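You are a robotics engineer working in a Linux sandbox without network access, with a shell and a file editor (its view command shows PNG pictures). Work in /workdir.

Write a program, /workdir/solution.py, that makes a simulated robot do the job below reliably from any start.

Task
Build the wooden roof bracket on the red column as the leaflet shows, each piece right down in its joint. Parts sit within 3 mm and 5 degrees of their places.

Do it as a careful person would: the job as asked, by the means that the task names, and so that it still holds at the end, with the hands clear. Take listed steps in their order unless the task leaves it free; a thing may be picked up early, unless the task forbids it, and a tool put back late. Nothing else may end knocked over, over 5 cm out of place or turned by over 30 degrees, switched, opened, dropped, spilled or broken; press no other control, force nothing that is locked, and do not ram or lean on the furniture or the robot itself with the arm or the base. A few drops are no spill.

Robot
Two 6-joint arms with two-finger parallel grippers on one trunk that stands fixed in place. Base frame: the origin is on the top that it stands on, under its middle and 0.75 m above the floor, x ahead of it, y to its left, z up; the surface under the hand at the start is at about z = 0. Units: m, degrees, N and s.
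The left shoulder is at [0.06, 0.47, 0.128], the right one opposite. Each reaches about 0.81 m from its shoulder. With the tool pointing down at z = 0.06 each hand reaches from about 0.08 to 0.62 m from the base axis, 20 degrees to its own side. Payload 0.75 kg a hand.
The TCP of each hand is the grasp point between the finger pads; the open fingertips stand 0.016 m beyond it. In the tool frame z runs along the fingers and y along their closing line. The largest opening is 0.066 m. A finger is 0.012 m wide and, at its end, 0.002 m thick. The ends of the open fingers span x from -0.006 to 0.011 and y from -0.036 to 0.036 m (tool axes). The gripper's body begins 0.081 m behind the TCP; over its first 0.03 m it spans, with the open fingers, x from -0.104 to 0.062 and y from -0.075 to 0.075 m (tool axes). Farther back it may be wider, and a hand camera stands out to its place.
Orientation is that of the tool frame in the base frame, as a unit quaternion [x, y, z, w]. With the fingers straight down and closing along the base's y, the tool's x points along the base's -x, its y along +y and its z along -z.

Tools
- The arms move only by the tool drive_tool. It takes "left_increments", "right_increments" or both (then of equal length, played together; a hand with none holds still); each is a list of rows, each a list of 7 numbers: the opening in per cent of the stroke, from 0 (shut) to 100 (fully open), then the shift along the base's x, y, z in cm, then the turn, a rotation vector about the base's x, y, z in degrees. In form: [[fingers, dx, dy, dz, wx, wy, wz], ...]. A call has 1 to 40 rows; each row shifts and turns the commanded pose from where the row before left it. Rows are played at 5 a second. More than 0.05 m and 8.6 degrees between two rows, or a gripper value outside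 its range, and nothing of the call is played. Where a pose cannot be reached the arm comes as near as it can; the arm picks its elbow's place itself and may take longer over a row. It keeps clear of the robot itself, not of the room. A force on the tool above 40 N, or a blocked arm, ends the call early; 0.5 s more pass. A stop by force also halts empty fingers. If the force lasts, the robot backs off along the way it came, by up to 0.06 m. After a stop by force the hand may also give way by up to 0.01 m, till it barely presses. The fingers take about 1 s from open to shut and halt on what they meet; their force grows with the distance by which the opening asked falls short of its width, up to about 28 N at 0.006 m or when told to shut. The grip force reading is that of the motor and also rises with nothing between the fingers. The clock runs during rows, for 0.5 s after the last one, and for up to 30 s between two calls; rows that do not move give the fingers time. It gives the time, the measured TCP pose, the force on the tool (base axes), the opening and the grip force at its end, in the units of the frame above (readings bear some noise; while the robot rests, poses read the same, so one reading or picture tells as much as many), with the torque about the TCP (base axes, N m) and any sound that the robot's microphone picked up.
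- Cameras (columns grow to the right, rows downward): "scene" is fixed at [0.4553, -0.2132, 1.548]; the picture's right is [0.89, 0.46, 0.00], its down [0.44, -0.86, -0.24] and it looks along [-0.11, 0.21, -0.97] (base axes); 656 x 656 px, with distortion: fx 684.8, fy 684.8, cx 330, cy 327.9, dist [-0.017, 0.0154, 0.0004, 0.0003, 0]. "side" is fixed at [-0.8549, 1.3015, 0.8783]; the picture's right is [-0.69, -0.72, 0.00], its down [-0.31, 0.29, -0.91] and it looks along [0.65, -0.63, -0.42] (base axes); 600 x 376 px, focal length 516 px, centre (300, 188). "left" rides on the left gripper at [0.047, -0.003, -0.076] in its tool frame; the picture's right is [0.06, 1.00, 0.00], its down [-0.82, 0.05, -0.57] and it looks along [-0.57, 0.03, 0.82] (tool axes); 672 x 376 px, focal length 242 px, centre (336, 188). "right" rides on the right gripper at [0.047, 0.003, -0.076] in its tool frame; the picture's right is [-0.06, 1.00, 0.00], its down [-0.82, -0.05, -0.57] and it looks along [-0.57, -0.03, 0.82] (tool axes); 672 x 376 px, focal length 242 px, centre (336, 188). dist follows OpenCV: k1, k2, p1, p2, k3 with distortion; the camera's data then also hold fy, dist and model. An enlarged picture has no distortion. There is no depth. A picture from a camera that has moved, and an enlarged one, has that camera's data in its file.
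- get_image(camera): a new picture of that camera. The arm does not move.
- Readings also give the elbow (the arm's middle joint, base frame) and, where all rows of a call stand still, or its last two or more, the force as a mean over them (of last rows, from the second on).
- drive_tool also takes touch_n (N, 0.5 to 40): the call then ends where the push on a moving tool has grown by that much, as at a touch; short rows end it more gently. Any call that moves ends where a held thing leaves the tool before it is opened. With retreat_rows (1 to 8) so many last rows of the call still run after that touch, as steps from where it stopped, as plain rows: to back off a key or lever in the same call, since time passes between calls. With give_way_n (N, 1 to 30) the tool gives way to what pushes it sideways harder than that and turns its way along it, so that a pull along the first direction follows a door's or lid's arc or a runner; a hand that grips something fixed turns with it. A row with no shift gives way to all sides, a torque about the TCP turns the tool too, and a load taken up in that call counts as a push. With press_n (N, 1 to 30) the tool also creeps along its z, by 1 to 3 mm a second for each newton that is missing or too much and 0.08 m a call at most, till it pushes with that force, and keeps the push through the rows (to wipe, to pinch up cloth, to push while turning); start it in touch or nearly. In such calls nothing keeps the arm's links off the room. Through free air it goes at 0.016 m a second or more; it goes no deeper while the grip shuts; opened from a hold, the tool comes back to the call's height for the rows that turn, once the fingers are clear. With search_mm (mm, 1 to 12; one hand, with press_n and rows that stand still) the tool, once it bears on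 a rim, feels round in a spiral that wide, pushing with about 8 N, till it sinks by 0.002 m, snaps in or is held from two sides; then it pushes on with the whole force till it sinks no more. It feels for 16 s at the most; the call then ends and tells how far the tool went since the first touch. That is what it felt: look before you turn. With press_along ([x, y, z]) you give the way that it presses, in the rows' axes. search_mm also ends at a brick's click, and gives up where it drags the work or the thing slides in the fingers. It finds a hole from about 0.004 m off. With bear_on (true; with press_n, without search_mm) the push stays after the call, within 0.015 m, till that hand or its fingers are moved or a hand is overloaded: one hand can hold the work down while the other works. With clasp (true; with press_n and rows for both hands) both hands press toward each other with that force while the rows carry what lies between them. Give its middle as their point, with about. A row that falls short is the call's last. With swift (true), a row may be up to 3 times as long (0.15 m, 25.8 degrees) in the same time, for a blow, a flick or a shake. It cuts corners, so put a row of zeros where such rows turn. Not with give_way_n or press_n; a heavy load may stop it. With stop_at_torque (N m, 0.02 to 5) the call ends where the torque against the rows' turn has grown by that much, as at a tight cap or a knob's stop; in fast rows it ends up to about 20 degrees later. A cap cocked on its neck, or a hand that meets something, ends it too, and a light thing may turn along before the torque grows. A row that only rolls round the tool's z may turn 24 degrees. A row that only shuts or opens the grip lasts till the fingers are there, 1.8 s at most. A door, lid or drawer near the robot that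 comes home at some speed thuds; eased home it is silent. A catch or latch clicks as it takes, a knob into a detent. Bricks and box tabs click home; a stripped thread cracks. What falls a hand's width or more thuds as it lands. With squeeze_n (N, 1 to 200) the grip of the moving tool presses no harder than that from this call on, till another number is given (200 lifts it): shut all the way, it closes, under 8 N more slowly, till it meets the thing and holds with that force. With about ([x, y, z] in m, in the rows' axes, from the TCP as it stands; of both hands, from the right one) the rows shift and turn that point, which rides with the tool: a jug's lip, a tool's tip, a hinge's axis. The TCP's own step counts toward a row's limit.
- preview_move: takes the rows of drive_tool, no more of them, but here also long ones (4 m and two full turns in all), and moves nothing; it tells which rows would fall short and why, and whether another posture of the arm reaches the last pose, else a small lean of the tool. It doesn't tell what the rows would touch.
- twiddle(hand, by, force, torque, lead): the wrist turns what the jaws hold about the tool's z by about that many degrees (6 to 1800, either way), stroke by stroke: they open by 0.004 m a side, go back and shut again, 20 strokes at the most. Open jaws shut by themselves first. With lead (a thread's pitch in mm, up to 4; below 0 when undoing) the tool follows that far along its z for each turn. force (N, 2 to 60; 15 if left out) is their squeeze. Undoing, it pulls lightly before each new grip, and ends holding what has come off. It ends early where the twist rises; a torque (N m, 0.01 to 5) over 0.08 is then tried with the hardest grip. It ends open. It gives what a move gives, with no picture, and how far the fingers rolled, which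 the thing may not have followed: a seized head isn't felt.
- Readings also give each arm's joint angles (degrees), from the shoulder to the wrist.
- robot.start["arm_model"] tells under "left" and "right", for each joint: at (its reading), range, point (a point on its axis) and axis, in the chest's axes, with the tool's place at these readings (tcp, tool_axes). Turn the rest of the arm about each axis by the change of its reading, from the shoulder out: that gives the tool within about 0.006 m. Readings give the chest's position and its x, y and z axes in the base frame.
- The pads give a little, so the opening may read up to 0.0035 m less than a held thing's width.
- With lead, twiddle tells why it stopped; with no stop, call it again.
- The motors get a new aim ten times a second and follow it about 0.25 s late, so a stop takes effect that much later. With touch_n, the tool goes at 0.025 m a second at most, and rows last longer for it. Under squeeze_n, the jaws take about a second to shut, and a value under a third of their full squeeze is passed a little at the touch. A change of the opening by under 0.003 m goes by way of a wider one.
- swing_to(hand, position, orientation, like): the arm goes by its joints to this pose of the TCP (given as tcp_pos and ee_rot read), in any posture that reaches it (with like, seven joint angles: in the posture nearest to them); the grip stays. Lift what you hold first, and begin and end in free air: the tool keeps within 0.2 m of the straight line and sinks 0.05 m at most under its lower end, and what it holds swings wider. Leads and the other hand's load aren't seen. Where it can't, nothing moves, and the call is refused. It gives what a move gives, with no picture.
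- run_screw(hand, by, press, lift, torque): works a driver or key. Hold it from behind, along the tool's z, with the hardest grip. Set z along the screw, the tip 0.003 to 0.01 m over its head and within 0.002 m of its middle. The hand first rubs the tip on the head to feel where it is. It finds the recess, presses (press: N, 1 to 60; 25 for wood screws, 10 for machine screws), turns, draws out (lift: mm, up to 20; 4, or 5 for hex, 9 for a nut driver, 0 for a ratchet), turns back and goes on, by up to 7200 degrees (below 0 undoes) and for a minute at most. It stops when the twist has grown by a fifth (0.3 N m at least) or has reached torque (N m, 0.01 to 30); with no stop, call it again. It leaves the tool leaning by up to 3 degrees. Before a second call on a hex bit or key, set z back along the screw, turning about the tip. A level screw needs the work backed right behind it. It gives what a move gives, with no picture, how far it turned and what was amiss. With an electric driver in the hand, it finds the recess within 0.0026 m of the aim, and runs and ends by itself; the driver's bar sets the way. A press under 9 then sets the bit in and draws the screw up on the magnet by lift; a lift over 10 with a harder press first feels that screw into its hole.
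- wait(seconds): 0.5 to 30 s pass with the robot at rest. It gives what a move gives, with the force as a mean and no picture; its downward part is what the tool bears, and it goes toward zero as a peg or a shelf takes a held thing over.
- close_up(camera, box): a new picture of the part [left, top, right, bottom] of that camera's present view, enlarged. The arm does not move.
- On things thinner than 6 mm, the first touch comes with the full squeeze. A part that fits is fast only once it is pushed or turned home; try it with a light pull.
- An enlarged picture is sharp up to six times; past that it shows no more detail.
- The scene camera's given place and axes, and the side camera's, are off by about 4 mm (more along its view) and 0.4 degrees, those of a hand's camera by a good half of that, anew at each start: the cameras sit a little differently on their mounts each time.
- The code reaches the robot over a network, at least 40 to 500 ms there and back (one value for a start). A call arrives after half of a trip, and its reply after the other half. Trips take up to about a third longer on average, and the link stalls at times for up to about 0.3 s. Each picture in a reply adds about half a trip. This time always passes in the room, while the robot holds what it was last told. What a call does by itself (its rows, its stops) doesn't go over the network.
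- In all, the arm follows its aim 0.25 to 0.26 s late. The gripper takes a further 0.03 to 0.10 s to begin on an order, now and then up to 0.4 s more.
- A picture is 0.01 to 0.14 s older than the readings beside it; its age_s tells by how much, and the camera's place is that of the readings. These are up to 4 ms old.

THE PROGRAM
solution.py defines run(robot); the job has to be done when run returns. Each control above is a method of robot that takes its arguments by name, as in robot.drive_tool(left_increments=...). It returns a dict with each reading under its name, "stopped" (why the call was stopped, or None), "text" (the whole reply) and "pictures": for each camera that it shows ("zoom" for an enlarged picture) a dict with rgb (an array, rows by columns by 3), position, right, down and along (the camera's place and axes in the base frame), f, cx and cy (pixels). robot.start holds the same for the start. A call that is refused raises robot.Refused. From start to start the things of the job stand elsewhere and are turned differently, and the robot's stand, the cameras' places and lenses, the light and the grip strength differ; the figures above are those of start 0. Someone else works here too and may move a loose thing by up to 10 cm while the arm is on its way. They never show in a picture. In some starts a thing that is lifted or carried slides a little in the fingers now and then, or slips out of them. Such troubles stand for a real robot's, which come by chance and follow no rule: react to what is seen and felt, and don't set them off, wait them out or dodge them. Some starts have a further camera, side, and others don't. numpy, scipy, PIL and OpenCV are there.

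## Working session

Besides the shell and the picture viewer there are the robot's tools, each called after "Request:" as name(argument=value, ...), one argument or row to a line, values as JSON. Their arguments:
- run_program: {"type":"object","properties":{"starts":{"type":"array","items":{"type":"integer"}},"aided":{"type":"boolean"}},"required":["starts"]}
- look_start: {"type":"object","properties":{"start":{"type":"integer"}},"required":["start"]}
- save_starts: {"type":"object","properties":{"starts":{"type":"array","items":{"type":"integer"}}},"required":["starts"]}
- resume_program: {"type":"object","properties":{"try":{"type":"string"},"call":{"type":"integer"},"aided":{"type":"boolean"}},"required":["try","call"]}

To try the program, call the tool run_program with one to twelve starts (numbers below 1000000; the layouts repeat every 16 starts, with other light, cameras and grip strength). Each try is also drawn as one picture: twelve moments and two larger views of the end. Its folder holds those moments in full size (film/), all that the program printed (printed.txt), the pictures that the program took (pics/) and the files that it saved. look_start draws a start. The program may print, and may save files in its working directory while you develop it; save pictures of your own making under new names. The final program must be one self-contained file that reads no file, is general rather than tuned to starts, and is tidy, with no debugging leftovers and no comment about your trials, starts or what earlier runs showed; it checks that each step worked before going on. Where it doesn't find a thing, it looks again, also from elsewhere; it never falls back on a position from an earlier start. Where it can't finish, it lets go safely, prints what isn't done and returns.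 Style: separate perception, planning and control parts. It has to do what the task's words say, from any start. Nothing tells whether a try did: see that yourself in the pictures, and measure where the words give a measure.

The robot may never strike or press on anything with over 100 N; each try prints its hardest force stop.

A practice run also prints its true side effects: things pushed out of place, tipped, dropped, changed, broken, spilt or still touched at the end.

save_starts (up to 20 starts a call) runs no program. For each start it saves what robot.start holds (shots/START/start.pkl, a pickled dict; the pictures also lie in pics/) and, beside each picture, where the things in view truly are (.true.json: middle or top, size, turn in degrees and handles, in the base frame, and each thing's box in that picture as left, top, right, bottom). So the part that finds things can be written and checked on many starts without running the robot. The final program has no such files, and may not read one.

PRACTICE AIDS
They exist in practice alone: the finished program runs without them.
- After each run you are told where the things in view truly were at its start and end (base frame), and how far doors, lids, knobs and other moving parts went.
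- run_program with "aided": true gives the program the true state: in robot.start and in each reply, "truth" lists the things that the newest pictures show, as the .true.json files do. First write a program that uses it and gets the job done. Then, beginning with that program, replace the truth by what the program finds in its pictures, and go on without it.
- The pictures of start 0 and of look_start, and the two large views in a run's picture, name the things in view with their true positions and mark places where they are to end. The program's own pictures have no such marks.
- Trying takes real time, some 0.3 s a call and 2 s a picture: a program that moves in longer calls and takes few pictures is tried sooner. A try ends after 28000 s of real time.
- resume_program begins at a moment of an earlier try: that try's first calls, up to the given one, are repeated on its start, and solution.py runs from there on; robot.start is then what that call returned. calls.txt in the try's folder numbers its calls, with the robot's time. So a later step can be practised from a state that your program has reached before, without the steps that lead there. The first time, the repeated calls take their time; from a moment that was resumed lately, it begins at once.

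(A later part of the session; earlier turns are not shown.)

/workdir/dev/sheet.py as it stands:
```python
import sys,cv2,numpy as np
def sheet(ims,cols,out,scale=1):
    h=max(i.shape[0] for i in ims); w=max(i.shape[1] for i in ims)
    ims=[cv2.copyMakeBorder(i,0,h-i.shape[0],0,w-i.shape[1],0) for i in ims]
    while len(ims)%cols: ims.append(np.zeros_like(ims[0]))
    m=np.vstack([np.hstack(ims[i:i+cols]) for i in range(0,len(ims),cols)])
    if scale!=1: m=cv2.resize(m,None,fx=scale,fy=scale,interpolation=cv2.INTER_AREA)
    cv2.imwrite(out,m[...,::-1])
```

```bash
cd /workdir; cat src/c_tracker.py
```

```text
from b_parts import *

# =============================================================================================
# Perception: pictures, and the fit of solid models to their edges
# =============================================================================================

# Each paint as log(red / green), log(blue / green), with the table's grey at zero.
PAINTS = [(NEUTRAL, 0.0, 0.0), (NEUTRAL, 0.01, -0.10), (NEUTRAL, -0.06, 0.14),
          (WOOD, 0.15, -0.22), (GREEN, -0.30, -0.11), (BLUE, -0.26, 0.36), (RED, 0.48, 0.0)]


def tints(rgb):
    logs = np.log(cv2.GaussianBlur(rgb.astype(np.float32), (0, 0), 0.8) + 8)
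    return np.dstack([logs[..., 0] - logs[..., 1], logs[..., 2] - logs[..., 1]])


class Picture:
    """A pinhole picture. Pixel i covers the coordinates from i to i + 1."""

    def __init__(self, data, grey=None):
        self.f, self.centre = data['f'], np.array([data['cx'], data['cy']])
        self.rgb = np.asarray(data['rgb'])
        self.size = np.array(self.rgb.shape[1::-1])
        axes = np.column_stack([data['right'], data['down'], data['along']])
        self.camera = pose(data['position'], Rotation.from_matrix(axes).as_matrix())
        self.smooth = cv2.GaussianBlur(self.rgb.astype(np.float32), (0, 0), 0.7)
        self.tints = tints(self.rgb)
        self.grey = np.zeros(2) if grey is None else grey

    @cached_property
    def paints(self):
        """For each colour, how surely each pixel shows it, from 0 to 1."""
        tint = self.tints - self.grey.astype(np.float32)
        costs = np.array([(tint[..., 0] - a) ** 2 + (tint[..., 1] - b) ** 2 for _, a, b in PAINTS])
        odds = np.exp(np.maximum(costs.min(0) - costs, -0.2) / 0.009)
        odds /= odds.sum(0)
        return {colour: own for (colour, _, _), own in zip(PAINTS, odds) if colour != NEUTRAL}

    def project(self, points, camera):
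        """Pixels and depths of points, seen from the given pose of the camera."""
        local = apply(inverse(camera), points)
        depth = np.maximum(local[..., 2], 1e-4)
        return local[..., :2] / depth[..., None] * self.f + self.centre, depth

    def rays(self, pixels, camera):
        flat = (np.asarray(pixels, float) - self.centre) / self.f
        local = np.concatenate([flat, np.ones(flat.shape[:-1] + (1,))], axis=-1)
        return local @ camera[:3, :3].T

    def contains(self, pixels, margin=0):
        return np.all((pixels > margin) & (pixels < self.size - margin), axis=-1)


def sample(image, pixels):
    at = (pixels - 0.5).astype(np.float32)
    return cv2.remap(image, at[..., 0], at[..., 1], cv2.INTER_LINEAR, borderMode=cv2.BORDER_REPLICATE)


def first_hits(origin, rays, bodies):
    """For each ray: how many of its lengths lie before the first body, its colour, its index."""
    depth, colour = np.full(len(rays), np.inf), np.full(len(rays), NEUTRAL)
    which = np.full(len(rays), -1)
    directions = unit(rays)
    for index, body in enumerate(bodies):
        back = inverse(body.world)
        towards = body.middle - origin
        near = np.nonzero(towards @ towards - (directions @ towards) ** 2 < body.solid.radius ** 2)[0]
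        if len(near):
            hit, paint = body.solid.cast(apply(back, origin), rays[near] @ back[:3, :3].T)
            nearer = hit < depth[near]
            depth[near[nearer]], colour[near[nearer]], which[near[nearer]] = hit[nearer], paint[nearer], index
    return depth, colour, which


@dataclass
class View:
    """A picture, the body that is its camera, and bodies that only stand in the way."""
    picture: Picture
    camera: Body
    screens: list

    @property
    def origin(self):
        return self.camera.world[:3, 3]

    def project(self, points):
        return self.picture.project(points, self.camera.world)[0]

    def on_level(self, pixels, z):
        """The points at height z that these pixels show."""
        rays = self.picture.rays(pixels, self.camera.world)
        return self.origin + rays * ((z - self.origin[2]) / np.minimum(rays[..., 2:], -1e-3))

    def cover(self, body, others):
        """How much of the body should be in sight, and how much of that has its colour (0 to 1)."""
        corners = self.project(apply(body.world, body.solid.corners))
        pixels = np.array(list(itertools.product(*np.linspace(corners.min(0), corners.max(0), 36).T)))
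        rays = self.picture.rays(pixels, self.camera.world)
        depth, colour, _ = first_hits(self.origin, rays, [body])
        own = np.isfinite(depth) & (colour != STONE)
        pixels, rays, depth, colour = pixels[own], rays[own], depth[own], colour[own]
        seen = self.picture.contains(pixels) & (first_hits(self.origin, rays, others + self.screens)[0] > depth)
        agree = sum(sample(self.picture.paints[paint], pixels[None, seen & (colour == paint)]).sum()
                    for paint in np.unique(colour[seen]))
        return seen.sum() / max(1, len(seen)), agree / max(1, seen.sum())


class Outline:
    """Points on the edges that a camera should see of some bodies."""

    def __init__(self, view, bodies, stride):
        picture, camera, screens = view.picture, view.camera.world, view.screens
        origin = camera[:3, 3]
        columns = []
        for index, body in enumerate(bodies):
            solid, world = body.solid, body.world
            facing = np.einsum('nfk,nk->nf', solid.faces, unit(apply(inverse(world), origin) - solid.points))
            sharp = np.sum(solid.faces[:, 0] * solid.faces[:, 1], axis=1) < 0.85
            rim = facing.min(1) <= 0
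            points = apply(world, solid.points)
            pixels, depth = picture.project(points, camera)
            along = picture.project(points + solid.tangents @ world[:3, :3].T * solid.spacing, camera)[0] - pixels
            every = np.maximum(1, np.round(stride / np.maximum(norm(along, axis=1), 0.05))).astype(int)
            keep = (facing.max(1) > 0) & (rim | sharp) & (depth > 0.02) & picture.contains(pixels, 4)
            keep &= (solid.edge_ranks % every == np.minimum(every // 2, 2)) & (rim | (solid.edge_colours != STONE))
            normal = unit(along[keep, ::-1] * [1, -1])
            outward = solid.faces[keep].sum(1) @ world[:3, :3].T
            back_face = solid.faces[np.nonzero(keep)[0], facing[keep].argmin(1)] @ world[:3, :3].T
            outward = np.where(rim[keep, None], unit(outward) + 0.01 * back_face, outward)
            side = picture.project(points[keep] + 1e-4 * outward, camera)[0] - pixels[keep]
            normal *= np.where(np.sum(side * normal, axis=1) < 0, -1, 1)[:, None]
            columns.append((np.full(keep.sum(), index), solid.points[keep], points[keep], pixels[keep], normal,
                            rim[keep], solid.edge_colours[keep], solid.edge_ids[keep] + 1000 * index))
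        owner, local, points, pixels, normal, rim, colour, edge = map(np.concatenate, zip(*columns))
        rays = points - origin
        depth = first_hits(origin, rays, list(bodies) + list(screens))[0]
        keep = (1 - depth) * norm(rays, axis=1) < 0.4 * MM
        behind = np.full(len(keep), -1)
        probe = keep & rim
        outer_rays = picture.rays(pixels[probe] + 2.0 * normal[probe], camera)
        behind[probe] = first_hits(origin, outer_rays, bodies)[1]
        self.bodies, self.owner, self.local = bodies, owner[keep], local[keep]
        self.normal, self.colour, self.edge = normal[keep], colour[keep], edge[keep]
        self.border = (rim & (behind != colour))[keep]

    def __len__(self):
        return len(self.owner)

    def points(self):
        worlds = np.array([body.world for body in self.bodies])[self.owner]
        return np.einsum('nij,nj->ni', worlds[:, :3, :3], self.local) + worlds[:, :3, 3]


def colour_steps(picture, outline, pixels, reach):
    """Offsets along the normals to where each edge's colour ends, and which were found."""
    width = 3 if reach < 10 else 5
    steps = np.arange(-reach - width, reach + width + 1.0)
    lines = pixels[:, None] + steps[None, :, None] * outline.normal[:, None]
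    profile = np.zeros(lines.shape[:2], np.float32)
    for colour in (WOOD, GREEN, BLUE, RED):
        own = outline.border & (outline.colour == colour)
        if own.any():
            profile[own] = sample(picture.paints[colour], lines[own])
    kernel = np.r_[np.ones(width), 0, -np.ones(width)][None] / width
    drop = cv2.filter2D(profile, -1, kernel)[:, width:-width]
    steps = steps[width:-width]
    best = np.argmax(drop * (1 - 0.4 * (steps / reach) ** 2), axis=1)
    return steps[best], drop[np.arange(len(best)), best] > 0.45


def contrast_steps(picture, outline, pixels, reach):
    """Offsets along the normals to the nearest clear edge in the picture, and which were found."""
    steps = np.arange(-reach - 1, reach + 1.01, 0.5)
    lines = pixels[:, None] + steps[None, :, None] * outline.normal[:, None]
    along = outline.normal[:, None, ::-1] * [1, -1]
    profile = sum(sample(picture.smooth, lines + side * along) for side in (-2, -1, 0, 1, 2)) / 5
    slope = norm(profile[:, 2:] - profile[:, :-2], axis=2)
    inner = slope[:, 1:-1]
    peaks = (inner >= slope[:, :-2]) & (inner > slope[:, 2:])
    steps = steps[2:-2]
    best = np.argmax(peaks * np.sqrt(inner) * np.exp(-0.5 * (steps / (0.7 * reach)) ** 2), axis=1)
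    rows = np.arange(len(best))
    before, peak, after = (slope[rows, best + i] for i in range(3))
    refined = steps[best] + 0.25 * (before - after) / np.minimum(before - 2 * peak + after, -1e-6)
    clear = peak > 1.2 + 0.012 * profile.mean((1, 2)) + 1.3 * slope.min(1)
    return refined, peaks[rows, best] & clear


# The stages of a fit: how many pixels to search, and whether by colour or by contrast.
COARSE = ((24, True), (24, True), (12, True), (6, True), (3, False), (2, False), (2, False))
MEDIUM = COARSE[2:]
FINE = ((5, True), (3, False), (2, False), (2, False))


class Fit:
    """Adjusts the poses of some bodies till their edges lie on those in the pictures."""

    def __init__(self):
        self.bodies, self.homes, self.stiffness = [], [], []
        self.covariance, self.expected, self.found = None, {}, {}

    def free(self, body, shift, turn, axes=np.eye(3), home=None):
        """Lets a body stray from its home by about so much, along and about the given axes."""
        own = body.world[:3, :3].T @ axes
        self.bodies.append(body)
        self.homes.append(body.local.copy() if home is None else home)
        self.stiffness += [own / np.broadcast_to(spread, 3) ** 2 @ own.T for spread in (shift, turn)]
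        return self

    def run(self, views, bodies, stages=MEDIUM):
        prior = weight = block_diag(*self.stiffness)
        self.expected, self.found = dict.fromkeys(bodies, 0), dict.fromkeys(bodies, 0)
        for number, (reach, by_colour) in enumerate(stages):
            if number == 0 or stages[number - 1] != stages[number]:
                outlines = [Outline(view, bodies, 8 if by_colour else 5) for view in views]
            terms = [self._measure(view, outline, reach, by_colour)
                     for view, outline in zip(views, outlines) if len(outline)]
            if not terms:
                break
            rows, offsets, weights, owner, expected = map(np.concatenate, zip(*terms))
            strayed = np.concatenate([step_between(home, body.local) for home, body in zip(self.homes, self.bodies)])
            step = np.zeros(len(strayed))
            for scale in np.geomspace(reach / 2, max(0.6, reach / 6), 4):
                trust = weights / (1 + ((offsets - rows @ step) / scale) ** 2) ** 2
                weight = prior + rows.T @ (rows * trust[:, None])
                step = np.linalg.solve(weight, rows.T @ (trust * offsets) - prior @ strayed)
            for body, own in zip(self.bodies, step.reshape(-1, 6)):
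                body.local = nudged(body.local, own)
            good = np.abs(offsets - rows @ step) < (2.5 if by_colour else 1.2)
            for index, body in enumerate(bodies):
                self.expected[body] = int(np.sum(expected == index))
                self.found[body] = int(np.sum(good & (owner == index)))
        self.covariance = np.linalg.inv(weight)
        return self

    def share(self, *bodies):
        """How much of these bodies' edges the pictures bear out, from 0 to 1."""
        return sum(self.found[body] for body in bodies) / (3 + sum(self.expected[body] for body in bodies))

    def doubt(self, body, other):
        """Standard deviation of the body's place relative to the other, along the base's axes."""
        points = np.tile(body.world[:3, 3], (3, 1))
        rows = self._jacobian(points, np.eye(3), body) - self._jacobian(points, np.eye(3), other)
        return np.sqrt(np.diag(rows @ self.covariance @ rows.T))

    def update(self, views, bodies, stages=MEDIUM):
        """Fits the bodies to views, each (picture, camera body, bodies that only hide things)."""
        prior = [body.local.copy() for body in self.bodies]
        prior_weight = np.linalg.inv(self.covariance)
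        fit = Fit(dict.fromkeys(bodies, 0), dict.fromkeys(bodies, 0))
        weight, last = prior_weight, None
        for stage in stages:
            reach, by_colour = stage
            if stage != last:
                outlines = [Outline(picture, camera.world, bodies, screens, 8 if by_colour else 5)
                            for picture, camera, screens in views]
            last = stage
            terms = [self._measure(picture, camera, outline, reach, by_colour)
                     for (picture, camera, _), outline in zip(views, outlines) if len(outline)]
            if not terms:
                break
            rows, offsets, weights, owner, expected = map(np.concatenate, zip(*terms))
            moved = np.concatenate([step_between(old, body.local) for old, body in zip(prior, self.bodies)])
            step = np.zeros(len(moved))
            for scale in np.geomspace(reach / 2, max(0.6, reach / 6), 4):
                trust = weights / (1 + ((offsets - rows @ step) / scale) ** 2) ** 2
                weight = prior_weight + rows.T @ (rows * trust[:, None])
                step = np.linalg.solve(weight, rows.T @ (trust * offsets) - prior_weight @ moved)
            for body in self.bodies:
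                body.local = nudged(body.local, step[self._span(body)])
            good = np.abs(offsets - rows @ step) < (2.5 if by_colour else 1.2)
            for index, body in enumerate(bodies):
                fit.expected[body] = int(np.sum(expected == index))
                fit.found[body] = int(np.sum(good & (owner == index)))
        self.covariance = np.linalg.inv(weight)
        return fit

    def _jacobian(self, points, gradients, body):
        """How gradients . points changes with the poses, for points that ride on the body."""
        rows = np.zeros((len(points), len(self.bodies), 6))
        for link in body.chain():
            if link in self.bodies:
                world = link.world
                gradient = gradients @ world[:3, :3]
                rows[:, self.bodies.index(link)] = np.c_[gradient, np.cross(apply(inverse(world), points), gradient)]
        return rows.reshape(len(points), 6 * len(self.bodies))

    def _measure(self, view, outline, reach, by_colour):
        picture, camera = view.picture, view.camera
        points, world = outline.points(), camera.world
        pixels, depth = picture.project(points, world)
        offsets, found = (colour_steps if by_colour else contrast_steps)(picture, outline, pixels, reach)
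        usable = outline.border & (outline.colour != STONE) if by_colour else np.ones(len(outline), bool)
        points, depth, normal, owner = points[found], depth[found], outline.normal[found], outline.owner[found]
        inward = -np.sum(normal * (pixels[found] - picture.centre), axis=1) / picture.f
        gradients = np.c_[normal, inward] @ world[:3, :3].T * (picture.f / depth)[:, None]
        rows = -self._jacobian(points, gradients, camera)
        for index in np.unique(owner):
            own = owner == index
            rows[own] += self._jacobian(points[own], gradients[own], outline.bodies[index])
        # The points of one edge share its errors, so that a long edge counts for little more than a short one.
        _, edge, count = np.unique(outline.edge[found], return_inverse=True, return_counts=True)
        slack = np.where(outline.colour[found] == STONE, 0.4, np.where(outline.border[found], 0.06, 0.12)) * MM
        shared = (slack * picture.f / depth) ** 2 + (1.0 if by_colour else 0.15) ** 2
        weights = 1 / (0.4 ** 2 + shared * count[edge] / 2)
        return rows, offsets[found], weights, owner, outline.owner[usable]
```

```bash
cd /workdir; cat src/d_finder.py; cat dev/ctl.py; cat dev/viz.py; nproc; free -g
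```

```text
from c_tracker import *

# ---------------------------------------------------------------------------------------------
# Finding things without knowing where they are
# ---------------------------------------------------------------------------------------------

AREA_LOW, AREA_HIGH = np.array([-0.06, -0.62]), np.array([0.74, 0.82])
CELL = 2 * MM
AREA = np.stack(np.meshgrid(*(np.arange(a, b, CELL) for a, b in zip(AREA_LOW, AREA_HIGH)), indexing='ij'), axis=-1)
MID_LEVEL = 14 * MM


def to_cells(points):
    return (np.asarray(points)[..., :2] - AREA_LOW) / CELL


def stitched(tiles):
    """One picture's data from close-ups of the same camera."""
    f = min(tile['f'] for tile in tiles)
    corners = [(np.array([[0, 0], tile['rgb'].shape[1::-1]]) - [tile['cx'], tile['cy']]) * f / tile['f']
               for tile in tiles]
    low, high = np.floor(np.min(corners, axis=(0, 1))), np.ceil(np.max(corners, axis=(0, 1)))
    rgb = np.zeros((*(high - low).astype(int)[::-1], 3), np.uint8)
    for tile, corner in zip(tiles, corners):
        scale = f / tile['f']
        warp = np.c_[np.eye(2) * scale, corner[0] - low + (scale - 1) / 2]
        cv2.warpAffine(np.asarray(tile['rgb']), warp, rgb.shape[1::-1], rgb, cv2.INTER_LINEAR, cv2.BORDER_TRANSPARENT)
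    return dict(tiles[0], rgb=rgb, f=f, cx=-low[0], cy=-low[1])


def table_grey(view):
    """The tint that the table has in this camera."""
    points = np.dstack([AREA, np.zeros(AREA.shape[:2])])[30:270:2, 40:-40:2]
    pixels = view.project(points)
    inside = view.picture.contains(pixels)
    light, tint = sample(view.picture.smooth, pixels).mean(2)[inside], sample(view.picture.tints, pixels)[inside]
    return np.median(tint[light > 0.55 * np.percentile(light, 85)], axis=0)


def fill_hull(image, points, value):
    """Fills the convex hull of points, given as (column, row)."""
    fixed = np.round(np.clip(points, -2e4, 2e4) * 16).astype(np.int32)
    cv2.fillConvexPoly(image, cv2.convexHull(fixed), value, cv2.LINE_8, 4)


class Overhead:
    """A view redrawn as a map of the table, cell by cell as in AREA."""

    def __init__(self, view, known, level=MID_LEVEL):
        self.view, self.level = view, level
        self.pixels = view.project(np.dstack([AREA, np.full(AREA.shape[:2], level)]))
        self.light = sample(view.picture.smooth, self.pixels).mean(2)
        inside = view.picture.contains(self.pixels, 2)
        self.hidden = np.zeros(AREA.shape[:2], np.uint8)
        for body in known + view.screens:
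            for lump in body.solid.lumps:
                fill_hull(self.hidden, to_cells(self.shadow(apply(body.world, lump)))[:, ::-1], 1)
        self.open = inside & (cv2.dilate(self.hidden, np.ones((3, 3), np.uint8)) == 0)
        self.paints = {colour: sample(view.picture.paints[colour], self.pixels) * self.open
                       for colour in (WOOD, GREEN, BLUE, RED)}
        table = np.percentile(self.light[self.open], 60) if self.open.any() else 0.0
        self.bare = self.open & (self.light > 0.3 * table) & (sum(self.paints.values()) < 0.5)

    def shadow(self, points):
        """Where the points seem to lie on the map."""
        origin = self.view.origin
        return origin + (points - origin) * (origin[2] - self.level) / np.maximum(origin[2] - points[:, 2:], 0.01)

    def stamp(self, kind, frame, centre, half):
        """The silhouette of a piece, in a square of cells round a centre."""
        image = np.zeros((2 * half + 1, 2 * half + 1), np.float32)
        for lump in itertools.compress(kind.solid.lumps, kind.solid.colours == kind.colour):
            fill_hull(image, (self.shadow(apply(frame, lump))[:, 1::-1] - centre[1::-1]) / CELL + half, 1.0)
        return image

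    def guesses(self, blob, kind, toppled):
        """For each way that the piece may lie: how well its best place explains the blob, and that pose."""
        evidence = np.where(blob, self.paints[kind.colour], np.where(self.bare, -1.0, 0.0)).astype(np.float32)
        cells = np.argwhere(blob)
        low, high = cells.min(0), cells.max(0) + 1
        centre = np.r_[AREA_LOW + cells.mean(0) * CELL, 0.0]
        half = int(1.6 * kind.solid.radius / CELL)
        room = 0 if kind.colour != RED else half
        patch = np.pad(evidence, half + room)[low[0]:high[0] + 2 * (half + room), low[1]:high[1] + 2 * (half + room)]
        for number, rest in enumerate(kind.rests(toppled)):
            period = 2 * np.pi / (1 if number else kind.symmetry)
            for yaw in np.linspace(0, period, int(period * kind.solid.radius / (6 * MM)) + 1, endpoint=False):
                frame = pose(centre + 2 * MM * UP, rot_z(yaw)) @ rest
                stamp = self.stamp(kind, frame, centre, half)
                scores = cv2.matchTemplate(patch, stamp, cv2.TM_CCORR)
                best = np.array(np.unravel_index(scores.argmax(), scores.shape))
                shift = np.r_[AREA_LOW + (low + best - room) * CELL, 0.0] - centre
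                yield scores.max() - 0.1 * stamp.sum(), Piece(kind, shifted(frame, shift))

    def identify(self, blob, kinds, known, toppled, slack):
        """The piece that a blob shows, with the share of its edges that bear it out."""
        guesses = [guess for kind in kinds for guess in self.guesses(blob, kind, toppled)]
        top = max(score for score, _ in guesses)
        best, best_share = None, 0.0
        for score, piece in guesses:
            if top > 0 and score > (0.7 if piece.kind.solid.radius < 50 * MM else 0.92) * top:
                fit = Fit().free(piece, (0.01, 0.01, slack * MM), (slack * DEG / 2, slack * DEG / 2, 10 * DEG))
                share = fit.run([View(self.view.picture, self.view.camera, self.view.screens + known)],
                                [piece], FINE).share(piece)
                if share > best_share:
                    best, best_share = piece, share
        return best, best_share


def find_pieces(view, kinds, known, toppled=False, slack=1.0):
    """The pieces of these kinds that lie on the table in full sight, and the map with what is left over.

    The known bodies are not found again. Slack grows with the doubt about the camera's pose.
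    """
    overhead, found = Overhead(view, known), []
    for colour in {kind.colour for kind in kinds}:
        own = [kind for kind in kinds if kind.colour == colour]
        untried = overhead.paints[colour] > 0.5
        while True:
            joined = cv2.morphologyEx(untried.astype(np.uint8), cv2.MORPH_CLOSE, np.ones((3, 3), np.uint8))
            labels = cv2.connectedComponents(joined)[1]
            sizes = np.bincount(labels[untried], minlength=1)
            if sizes.max() * CELL ** 2 < (20 * MM) ** 2:
                break
            blob = untried & (labels == sizes.argmax())
            piece, share = overhead.identify(blob, own, known + found, toppled, slack)
            if piece:
                seen, agree = view.cover(piece, known + found)
                DEBUG.append((piece.kind.name, share, seen, agree, piece.world[:3, 3]))
            if piece and share > 0.45 and seen * agree > 0.6:
                found.append(piece)
                explained = np.zeros(blob.shape, np.uint8)
                fill_hull(explained, to_cells(overhead.shadow(apply(piece.world, piece.solid.corners)))[:, ::-1], 1)
                blob = cv2.dilate(explained, np.ones((3, 3), np.uint8)) > 0
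                for paint in overhead.paints.values():
                    paint[blob] = 0
            untried &= ~blob
    return found, overhead


def find_leaflet(view):
    """The leaflet: the outline of a leaning sheet that is lighter inside, with print on it."""
    light = np.log(view.picture.smooth.mean(2) + 5)
    pixel = norm(view.origin - [0.5, 0, 0.1]) / view.picture.f
    paper = cv2.GaussianBlur(light, (0, 0), 2 * MM / pixel)
    ink = cv2.GaussianBlur(np.minimum(np.abs(light - paper), 0.2), (0, 0), 12 * MM / pixel)
    shares = np.linspace(0.03, 0.97, 10)[:, None]
    rim = np.vstack([SHEET[i - 1] + shares * (SHEET[i] - SHEET[i - 1]) for i in range(4)])
    inward = np.repeat([unit(SHEET[(i + 1) % 4] - SHEET[i]) for i in range(4)], len(shares), axis=0)
    face = SHEET.mean(0) + 0.6 * (rim - SHEET.mean(0))

    def scores(places, yaw, width):
        def at(image, points):
            return sample(image, view.project(places[:, None] + points @ rot_z(yaw).T))
        step = np.clip(at(paper, rim + width * inward) - at(paper, rim - width * inward), -0.1, 0.2)
        return step.mean(1) + 2 * at(ink, face).mean(1)

    best = np.array([0.55, 0.1, 0.0])
    for reach, step in (((0.2, 0.4, 30 * DEG), 8 * MM), ((0.012, 0.012, 3 * DEG), 2 * MM)):
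        xs, ys = (np.arange(-extent, extent, step) for extent in reach[:2])
        places = np.array(box(best[0] + xs, best[1] + ys, [0.0]))
        yaws = best[2] + np.arange(-reach[2], reach[2], step / 0.25)
        table = np.array([scores(places, yaw, step + 2 * MM) for yaw in yaws])
        turn, place = np.unravel_index(table.argmax(), table.shape)
        best = np.r_[places[place, :2], yaws[turn]]
    return Body(pose((*best[:2], 0), rot_z(best[2])), LEAFLET)
DEBUG = []
import sys; sys.path.insert(0,'/workdir/src'); sys.path.insert(0,'/workdir/dev')
from e_kinematics import *
import pickle,time
BAND=np.array([.15,.6,.3,.18,.18,.2])*DEG
class Arm:
    def __init__(s,robot,side):
        s.robot,s.side=robot,side; s.kin=Kinematics(robot.start,side); s.read(robot.start); s.cmd=s.T.copy(); s.grip=100; s.slack=np.zeros(6); s.calls=0
    def read(s,r):
        s.r=r; s.T=pose(r[s.side+'_tcp_pos'],Rotation.from_quat(r[s.side+'_ee_rot']).as_matrix()); s.width=r[s.side+'_grip_width']
        s.q=np.delete(r[s.side+'_joint angles'],2)*DEG*[-1,1,1,-1,1,-1]
    def play(s,poses,grip=None,**k):
        if grip is not None: s.grip=grip
        rows=[]; q0=s.q; c0=s.kin.joints(s.cmd)
        for T in poses:
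            rows.append([float(s.grip),*((T[:3,3]-s.cmd[:3,3])*100).tolist(),*(to_turn(T[:3,:3]@s.cmd[:3,:3].T)/DEG).tolist()]); s.cmd=T.copy()
        for i in range(0,len(rows),40):
            r=s.robot.drive_tool(**{s.side+'_increments':rows[i:i+40]},**k); s.read(r); s.calls+=1
            if r['stopped']:
                print('STOP',r['stopped']); s.cmd=s.T.copy(); break
        moved=s.q-q0
        s.slack=np.where(abs(moved)>.15*DEG,np.sign(moved)*BAND*.7,np.clip(s.slack+s.kin.joints(s.cmd)-c0-moved,-3*BAND,3*BAND))
        return r
    def go(s,T,grip=None):
        a=s.kin.joints(s.cmd); b=s.kin.joints(T) if np.ndim(T)==2 else T
        n=1
        while True:
            P=[s.kin.tool(a+(b-a)*i/n) for i in range(n+1)]
            if all(norm(p[:3,3]-q[:3,3])<0.04 and norm(to_turn(p[:3,:3]@q[:3,:3].T))<8*DEG for p,q in zip(P,P[1:])): break
            n+=1
        return s.play(P[1:],grip)
    def error(s,G): return np.r_[G[:3,3]-s.T[:3,3],to_turn(G[:3,:3]@s.T[:3,:3].T)]
    def settle(s,G,tol,n=25,log=None,ridge=.5,minstep=.06,creep=.07,gain=.9):
        for i in range(n):
            e=s.error(G)/tol
            if log is not None: log.append(np.r_[e*tol/np.r_[[MM]*3,[DEG]*3],s.slack/DEG])
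            if norm(e[:2])<=1 and abs(e[2:]).max()<=1: return i
            J=s.kin.jacobian(s.kin.joints(s.T),s.T[:3,3])/tol[:,None]*DEG
            best=None
            for act in itertools.product((False,True),repeat=6):
                act=np.array(act)
                if not act.any(): continue
                A=J[:,act]; d=np.linalg.solve(A.T@A+ridge*np.eye(act.sum()),A.T@e)
                c=np.sum((e-A@d)**2)+ridge*d@d+np.sum(A**2)*minstep**2+.05*act.sum()
                if best is None or c<best[0]: best=c,act,d
            _,act,d=best; want=np.zeros(6); want[act]=d*DEG*gain
            sg=np.sign(want); tgt=sg*np.maximum(BAND*.7+abs(want),sg*s.slack+creep*DEG)
            tgt=np.where(act,tgt,np.clip(s.slack,-.3*BAND,.3*BAND))
            s.go(s.kin.joints(s.cmd)+tgt-s.slack)
        return n
import sys; sys.path.insert(0,'/workdir/src'); sys.path.insert(0,'/workdir/dev')
from c_tracker import *
from sheet import sheet
def overlay(view,bodies,k=1,gain=1.3):
    picture=view.picture
    im=np.clip(cv2.resize(picture.rgb,None,fx=k,fy=k,interpolation=cv2.INTER_CUBIC)*gain,0,255).astype(np.uint8)
    o=Outline(view,bodies,5)
    if len(o):
        px=view.project(o.points()); off,f=contrast_steps(picture,o,px,2)
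        for p,ff,of in zip(px,f,off):
            c=(0,255,255) if ff and abs(of)<1.2 else (255,0,255)
            cv2.circle(im,(int((p[0]*k-.5)*8),int((p[1]*k-.5)*8)),8 if k>1 else 6,c,-1,cv2.LINE_AA,3)
    return im
2
               total        used        free      shared  buff/cache   available
Mem:               3           0           3           0           0           3
Swap:              0           0           0
```

View /workdir/start0/pics/000_scene.png

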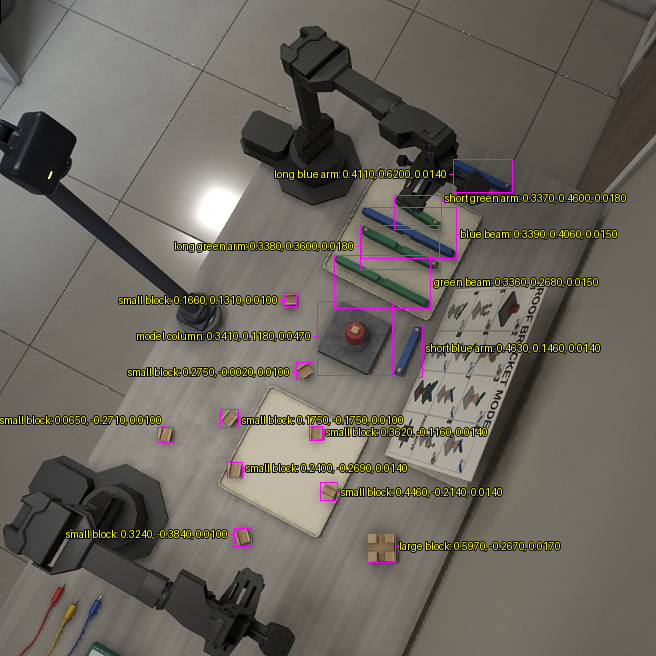

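```bash
cd /workdir; cat dev/fitfinger.py; cat dev/test_find.py; cat solution.py; ls runs; python3 -c "
import json
t=json.load(open('shots/0/pics/000_scene.true.json'))
print(json.dumps(t)[:1800])"
```

```text
from viz import *
import pickle
from scipy.spatial import cKDTree
C=pickle.load(open('/workdir/runs/006_start0/pics.pkl','rb')); B=pickle.load(open('/workdir/runs/009_start0/pics.pkl','rb'))
data=[]; M={'left':[],'right':[]}
for s in range(16):
    d=pickle.load(open(f'/workdir/shots/{s}/start.pkl','rb'))
    for side in M:
        m=d['arm_model'][side]; T=pose(d[side+'_tcp_pos'],Rotation.from_matrix(np.array(m['tool_axes']).T).as_matrix())
        pic=Picture(d['pictures'][side],np.zeros(2)); M[side].append(inverse(T)@pic.camera)
        data.append((pic,side,d[side+'_grip_width'],(s,side)))
        if s<3: print(side,np.round(M[side][-1][:3,3],4),np.round(to_turn(M[side][-1][:3,:3])/DEG,2),pic.f,d['pictures'][side].keys())
print(sorted(set(round(d[0].f,1) for d in data)))
MT={k:M[k][0] for k in M}
for r in [C[i] for i in (1,21,23,25)]: data.append((Picture(r[4],np.zeros(2)),r[1],r[3],(0,r[1])))
P=dict(x0=-2.2,x1=7.2,X0=-9.,X1=14.,t0=2.,T1=8.,zt=16.,y0=0.,Y0=0.)
def finger(P,sg):
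    g=type('P',(),P)
    return solid_from_mm([(box((g.x0,g.x1),(sg*g.y0,sg*(g.y0+g.t0)),(g.zt,))+box((g.X0,g.X1),(sg*g.Y0,sg*(g.Y0+g.T1)),(g.zt-30,)),BLACK)])
keys=list(P); ids=sorted(set(d[3] for d in data)); off={k:np.zeros(3) for k in ids}
for reach in (10,10,8,6,4,3,3,2,2):
    rows=[];rs=[];N=len(keys)+3*len(ids)
    for sg in (-1,1):
        S=finger(P,sg); D={}
        feat=lambda s:np.c_[s.points,s.faces.sum(1)*0.01]
        for k in keys:
            Q=dict(P);Q[k]+=.02;s2=finger(Q,sg); j=cKDTree(feat(s2)).query(feat(S))[1]; d=s2.points[j]-S.points; d-=s2.tangents[j]*np.sum(d*s2.tangents[j],1)[:,None]; D[k]=d/.02
        for pic,side,w,i in data:
            cam=shifted(MT[side],off[i]); b=Body(pose((0,sg*w/2,0)),S); o=Outline(pic,cam,[b],[],4); px,dep=pic.project(o.points(),cam)
            of,f=contrast_steps(pic,o,px,reach*(2 if pic.f>400 else 1)); f&=o.border&(o.local[:,2]>P['zt']*MM-0.027)
            g=np.c_[o.normal,-np.sum(o.normal*(px-pic.centre),1)/pic.f]@cam[:3,:3].T*(pic.f/dep)[:,None]
            J=np.zeros((len(o),N)); idx=cKDTree(S.points).query(o.local)[1]
            for k in keys: J[:,keys.index(k)]=np.sum(D[k][idx]*g,1)
            J[:,len(keys)+3*ids.index(i):][:,:3]=-g
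            rows.append(J[f]);rs.append(of[f])
    J=np.vstack(rows);r=np.concatenate(rs);st=np.zeros(N)
    pr=np.r_[np.full(len(keys),1/2.**2),np.full(3*len(ids),1/.002**2)]; cur=np.r_[np.zeros(len(keys)),np.concatenate([off[k] for k in ids])]
    for _ in range(5):
        w=4/(1+((r-J@st)/reach*2.5)**2)**2; H=J.T@(J*w[:,None])+np.diag(pr); st=np.linalg.solve(H,J.T@(w*r)-pr*cur)
    for k,v in zip(keys,st):P[k]+=v
    for n,k in enumerate(ids): off[k]+=st[len(keys)+3*n:][:3]
    print(len(r),np.median(abs(r-J@st)))
print({k:round(v,2) for k,v in P.items()}); O=np.array([off[k] for k in ids])*1000; print(O.mean(0),O.std(0),O[:2],abs(O).max(0))
sheet([overlay(p,shifted(MT[s],off[i]),[Body(pose((0,sg*w/2,0)),finger(P,sg)) for sg in (-1,1)],k=1,gain=2) for p,s,w,i in data[-6:]],2,'/tmp/a.png',0.8)
from viz import *
from d_finder import *
import pickle,glob,json,time
np.set_printoptions(precision=3,suppress=True,linewidth=220)
ims=[]
for f in sorted(glob.glob('/workdir/runs/01[67]_start*/out.pkl')):
    s=int(f.split('start')[1].split('/')[0])
    if len(sys.argv)>1 and str(s) not in sys.argv[1:]: continue
    o=pickle.load(open(f,'rb')); t0=time.time()
    truth=json.load(open(f'/workdir/shots/{s}/pics/000_scene.true.json'))['things']
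    pic=Picture(stitched([d for b,d in o['tiles']]),np.zeros(2)); view=View(pic,Body(pic.camera),[])
    pic.grey=table_grey(view)
    leaf=find_leaflet(view); t1=time.time(); DEBUG.clear()
    found,ov=find_pieces(view,[COLUMN,LARGE,SMALL]+sum(BARS,[]),[leaf]); t2=time.time()
    err=[]; bad=[]; left=list(truth)
    for p in found:
        t=min(left,key=lambda t:norm(p.middle-t['centre'])); d=(p.middle-t['centre'])/MM; dy=wrap(yaw_of(p.world)-t['yaw']*DEG,2*np.pi/p.kind.symmetry)/DEG
        if norm(d)>30 or p.kind.name not in t['name'] or abs(dy)>4: bad.append((p.kind.name,t['name'],d,round(dy)))
        else: err.append(np.r_[d,dy])
        if norm(d)<=30: left.remove(t)
    err=np.array(err); sh=[d[1] for d in DEBUG if d[1]>.45 and d[2]*d[3]>.6]
    print(s,'%.1f %.1f'%(t1-t0,t2-t1),leaf.world[:2,3],round(yaw_of(leaf.world)/DEG),'n',len(found),'minshare %.2f'%min(sh),'mincover %.2f'%min(d[2]*d[3] for d in DEBUG if d[1]>.45 and d[2]*d[3]>.6),'BAD',bad,'MISS',[(t['name'],t['centre'][:2]) for t in left],'REJ',[(d[0],np.round(d[1:4],2),d[4][:2]) for d in DEBUG if not(d[1]>.45 and d[2]*d[3]>.6)])
    im=overlay(view,found); cv2.polylines(im,[view.project(apply(leaf.world,SHEET)).astype(np.int32)],True,(255,0,0),4); ims.append(cv2.resize(im,(420,420),interpolation=cv2.INTER_AREA) if len(sys.argv)==1 else im)
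sheet(ims,5 if len(sys.argv)==1 else 1,'/tmp/a.png')
import sys; sys.path.insert(0,'/workdir/dev')
from ctl import *
def run(robot):
    L=Arm(robot,'left'); R=Arm(robot,'right'); out={}
    for A,s in ((L,1),(R,-1)):
        h=s*100*DEG; A.go(tool_pose(A.kin.shoulder*[1,1,0]+rot_z(h)@[0.3,0,0.24],h))
    out['full']=robot.get_image(camera='scene')['pictures']['scene']
    out['zoom1']=robot.close_up(camera='scene',box=[0,0,656,656])['pictures']['zoom']
    pic=Picture(out['full']); out['tiles']=[]; t=time.time()
    px=pic.project(np.array(box((-0.06,0.7),(-0.6,0.8),(0,))))[0]
    area=np.zeros((656,656),np.uint8); cv2.fillConvexPoly(area,cv2.convexHull(px.astype(np.int32)),1)
    for i in range(3):
        for j in range(3):
            b=[i*214,j*214,i*214+228,j*214+228]
            if area[b[1]:b[3],b[0]:b[2]].any(): out['tiles'].append((b,robot.close_up(camera='scene',box=b)['pictures']['zoom']))

    out['left']=robot.get_image(camera='left')['pictures']['left']
    pickle.dump(out,open('out.pkl','wb'))
002_start0
003_start1
004_start0
005_start0
006_start0
007_start0
008_start0
009_start0
010_start0
011_start0
012_start0
014_start0
015_start7
016_start23
016_start24
017_start0
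017_start1
017_start10
017_start2
017_start27
017_start28
017_start29
017_start3
017_start4
017_start5
017_start6
017_start9
{"time_s": 0.0, "things": [{"name": "model column", "centre": [0.341, 0.118, 0.047], "size": [0.13, 0.13, 0.094], "yaw": -89.0, "tilt": 0, "foot_top_z": [0.0, 0.094], "box": [317, 301, 392, 375]}, {"name": "large block", "centre": [0.597, -0.267, 0.017], "size": [0.056, 0.056, 0.033], "yaw": -62.0, "tilt": 0, "foot_top_z": [0.0, 0.033], "box": [367, 533, 395, 562]}, {"name": "short green arm", "centre": [0.337, 0.46, 0.018], "size": [0.124, 0.016, 0.028], "yaw": 171.0, "tilt": 0, "foot_top_z": [0.004, 0.032], "box": [394, 195, 441, 229]}, {"name": "short blue arm", "centre": [0.463, 0.146, 0.014], "size": [0.124, 0.016, 0.028], "yaw": 93.0, "tilt": 0, "foot_top_z": [0.0, 0.028], "box": [393, 325, 422, 377]}, {"name": "small block", "centre": [0.446, -0.214, 0.014], "size": [0.028, 0.028, 0.02], "yaw": -179.0, "tilt": 0, "foot_top_z": [0.004, 0.024], "box": [320, 482, 337, 500]}, {"name": "small block", "centre": [0.175, -0.175, 0.01], "size": [0.028, 0.028, 0.02], "yaw": -100.0, "tilt": 0, "foot_top_z": [0.0, 0.02], "box": [220, 409, 238, 427]}, {"name": "small block", "centre": [0.24, -0.269, 0.014], "size": [0.028, 0.028, 0.02], "yaw": 109.0, "tilt": 0, "foot_top_z": [0.004, 0.024], "box": [227, 462, 242, 477]}, {"name": "small block", "centre": [0.275, -0.002, 0.01], "size": [0.028, 0.028, 0.02], "yaw": -119.0, "tilt": 0, "foot_top_z": [0.0, 0.02], "box": [296, 362, 313, 379]}, {"name": "long green arm", "centre": [0.338, 0.36, 0.018], "size": [0.2, 0.016, 0.028], "yaw": -1.0, "tilt": 0, "foot_top_z": [0.004, 0.032], "box": [360, 225, 439, 269]}, {"name": "long blue arm", "centre": [0.411, 0.62, 0.014], "size": [0.2, 0.016, 0.028], "yaw": 179.0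, "tilt": 0, "foot_top_z": [0.0, 0.028], "box": [453, 159, 512, 192]}, {"name": "small block", "centre": [0.065, -0.271, 0.01
```

```bash
cd /workdir; cat dev/sheet.py; python3 - <<'E'
import pickle,sys
sys.path.insert(0,'dev')
from sheet import sheet
for r in ('006','007','009','010'):
    C=pickle.load(open(f'runs/{r}_start0/pics.pkl','rb'))
    print(r,len(C),[(c[0],c[1],round(c[4]['f'])) for c in C][:40])
E
```

```text
import sys,cv2,numpy as np
def sheet(ims,cols,out,scale=1):
    h=max(i.shape[0] for i in ims); w=max(i.shape[1] for i in ims)
    ims=[cv2.copyMakeBorder(i,0,h-i.shape[0],0,w-i.shape[1],0) for i in ims]
    while len(ims)%cols: ims.append(np.zeros_like(ims[0]))
    m=np.vstack([np.hstack(ims[i:i+cols]) for i in range(0,len(ims),cols)])
    if scale!=1: m=cv2.resize(m,None,fx=scale,fy=scale,interpolation=cv2.INTER_AREA)
    cv2.imwrite(out,m[...,::-1])
006 28 [('small', 'right', 242), ('smallz', 'right', 725), ('small', 'right', 242), ('smallz', 'right', 725), ('small', 'right', 242), ('smallz', 'right', 725), ('large', 'right', 242), ('largez', 'right', 725), ('large', 'right', 242), ('largez', 'right', 725), ('col', 'left', 242), ('colz', 'left', 725), ('col', 'left', 242), ('colz', 'left', 725), ('sga', 'left', 242), ('sgaz', 'left', 483), ('sga', 'left', 242), ('sgaz', 'left', 483), ('sga', 'left', 242), ('sgaz', 'left', 483), ('fing100', 'left', 242), ('fing100z', 'left', 725), ('fing50', 'left', 242), ('fing50z', 'left', 725), ('fing25', 'left', 242), ('fing25z', 'left', 725), ('fing0', 'left', 242), ('fing0z', 'left', 725)]
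007 24 [('smallpre', 'right', 242), ('smallat', 'right', 242), ('smallheld', 'right', 242), ('smallheldz', 'right', 725), ('smallside', 'left', 242), ('smallsidez', 'left', 1442), ('smallside', 'left', 242), ('smallsidez', 'left', 1442), ('smallobl', 'left', 242), ('smalloblz', 'left', 1442), ('smallunder', 'left', 242), ('smallunderz', 'left', 1442), ('largepre', 'right', 242), ('largeat', 'right', 242), ('largeheld', 'right', 242), ('largeheldz', 'right', 725), ('largeside', 'left', 242), ('largesidez', 'left', 966), ('largeside', 'left', 242), ('largesidez', 'left', 966), ('largeobl', 'left', 242), ('largeoblz', 'left', 956), ('largeunder', 'left', 242), ('largeunderz', 'left', 956)]
009 42 [('largepre', 'right', 242), ('largeheld', 'right', 242), ('largeheldz', 'right', 436), ('largeview', 'left', 242), ('largeviewz', 'left', 725), ('largeview', 'left', 242), ('largeviewz', 'left', 725), ('largeview', 'left', 242), ('largeviewz', 'left', 725), ('largeview', 'left', 242), ('largeviewz', 'left', 725), ('sgapre', 'left', 242), ('sgaheld', 'left', 242), ('sgaheldz', 'left', 436), ('sgaview', 'right', 242), ('sgaviewz', 'right', 725), ('sgaview', 'right', 242), ('sgaviewz', 'right', 725), ('lbapre', 'left', 242), ('lbaheld', 'left', 242), ('lbaheldz', 'left', 436), ('lbaview', 'right', 242), ('lbaviewz', 'right', 725), ('lbaview', 'right', 242), ('lbaviewz', 'right', 725), ('gbpre', 'left', 242), ('gbheld', 'left', 242), ('gbheldz', 'left', 436), ('gbview', 'right', 242), ('gbviewz', 'right', 725), ('gbview', 'right', 242), ('gbviewz', 'right', 725), ('bbpre', 'left', 242), ('bbheld', 'left', 242), ('bbheldz', 'left', 436), ('bbview', 'right', 242), ('bbviewz', 'right', 725), ('bbview', 'right', 242), ('bbviewz', 'right', 725), ('col', 'left', 242)]Traceback (most recent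 call last):
  File "<stdin>", line 6, in <module>
TypeError: tuple indices must be integers or slices, not str
```

```bash
cd /workdir; python3 - <<'E'
import pickle,sys,numpy as np
sys.path.insert(0,'dev')
from sheet import sheet
A=pickle.load(open('runs/007_start0/pics.pkl','rb'));C=pickle.load(open('runs/009_start0/pics.pkl','rb'))
ims=[np.clip(np.asarray(c[4]['rgb'])*1.3,0,255).astype(np.uint8) for c in (A[0],A[3],C[2],C[4],C[12],C[19],C[21],C[-1])]
sheet(ims,2,'/tmp/a.png',0.8)
E
```

```text
(no output)
```

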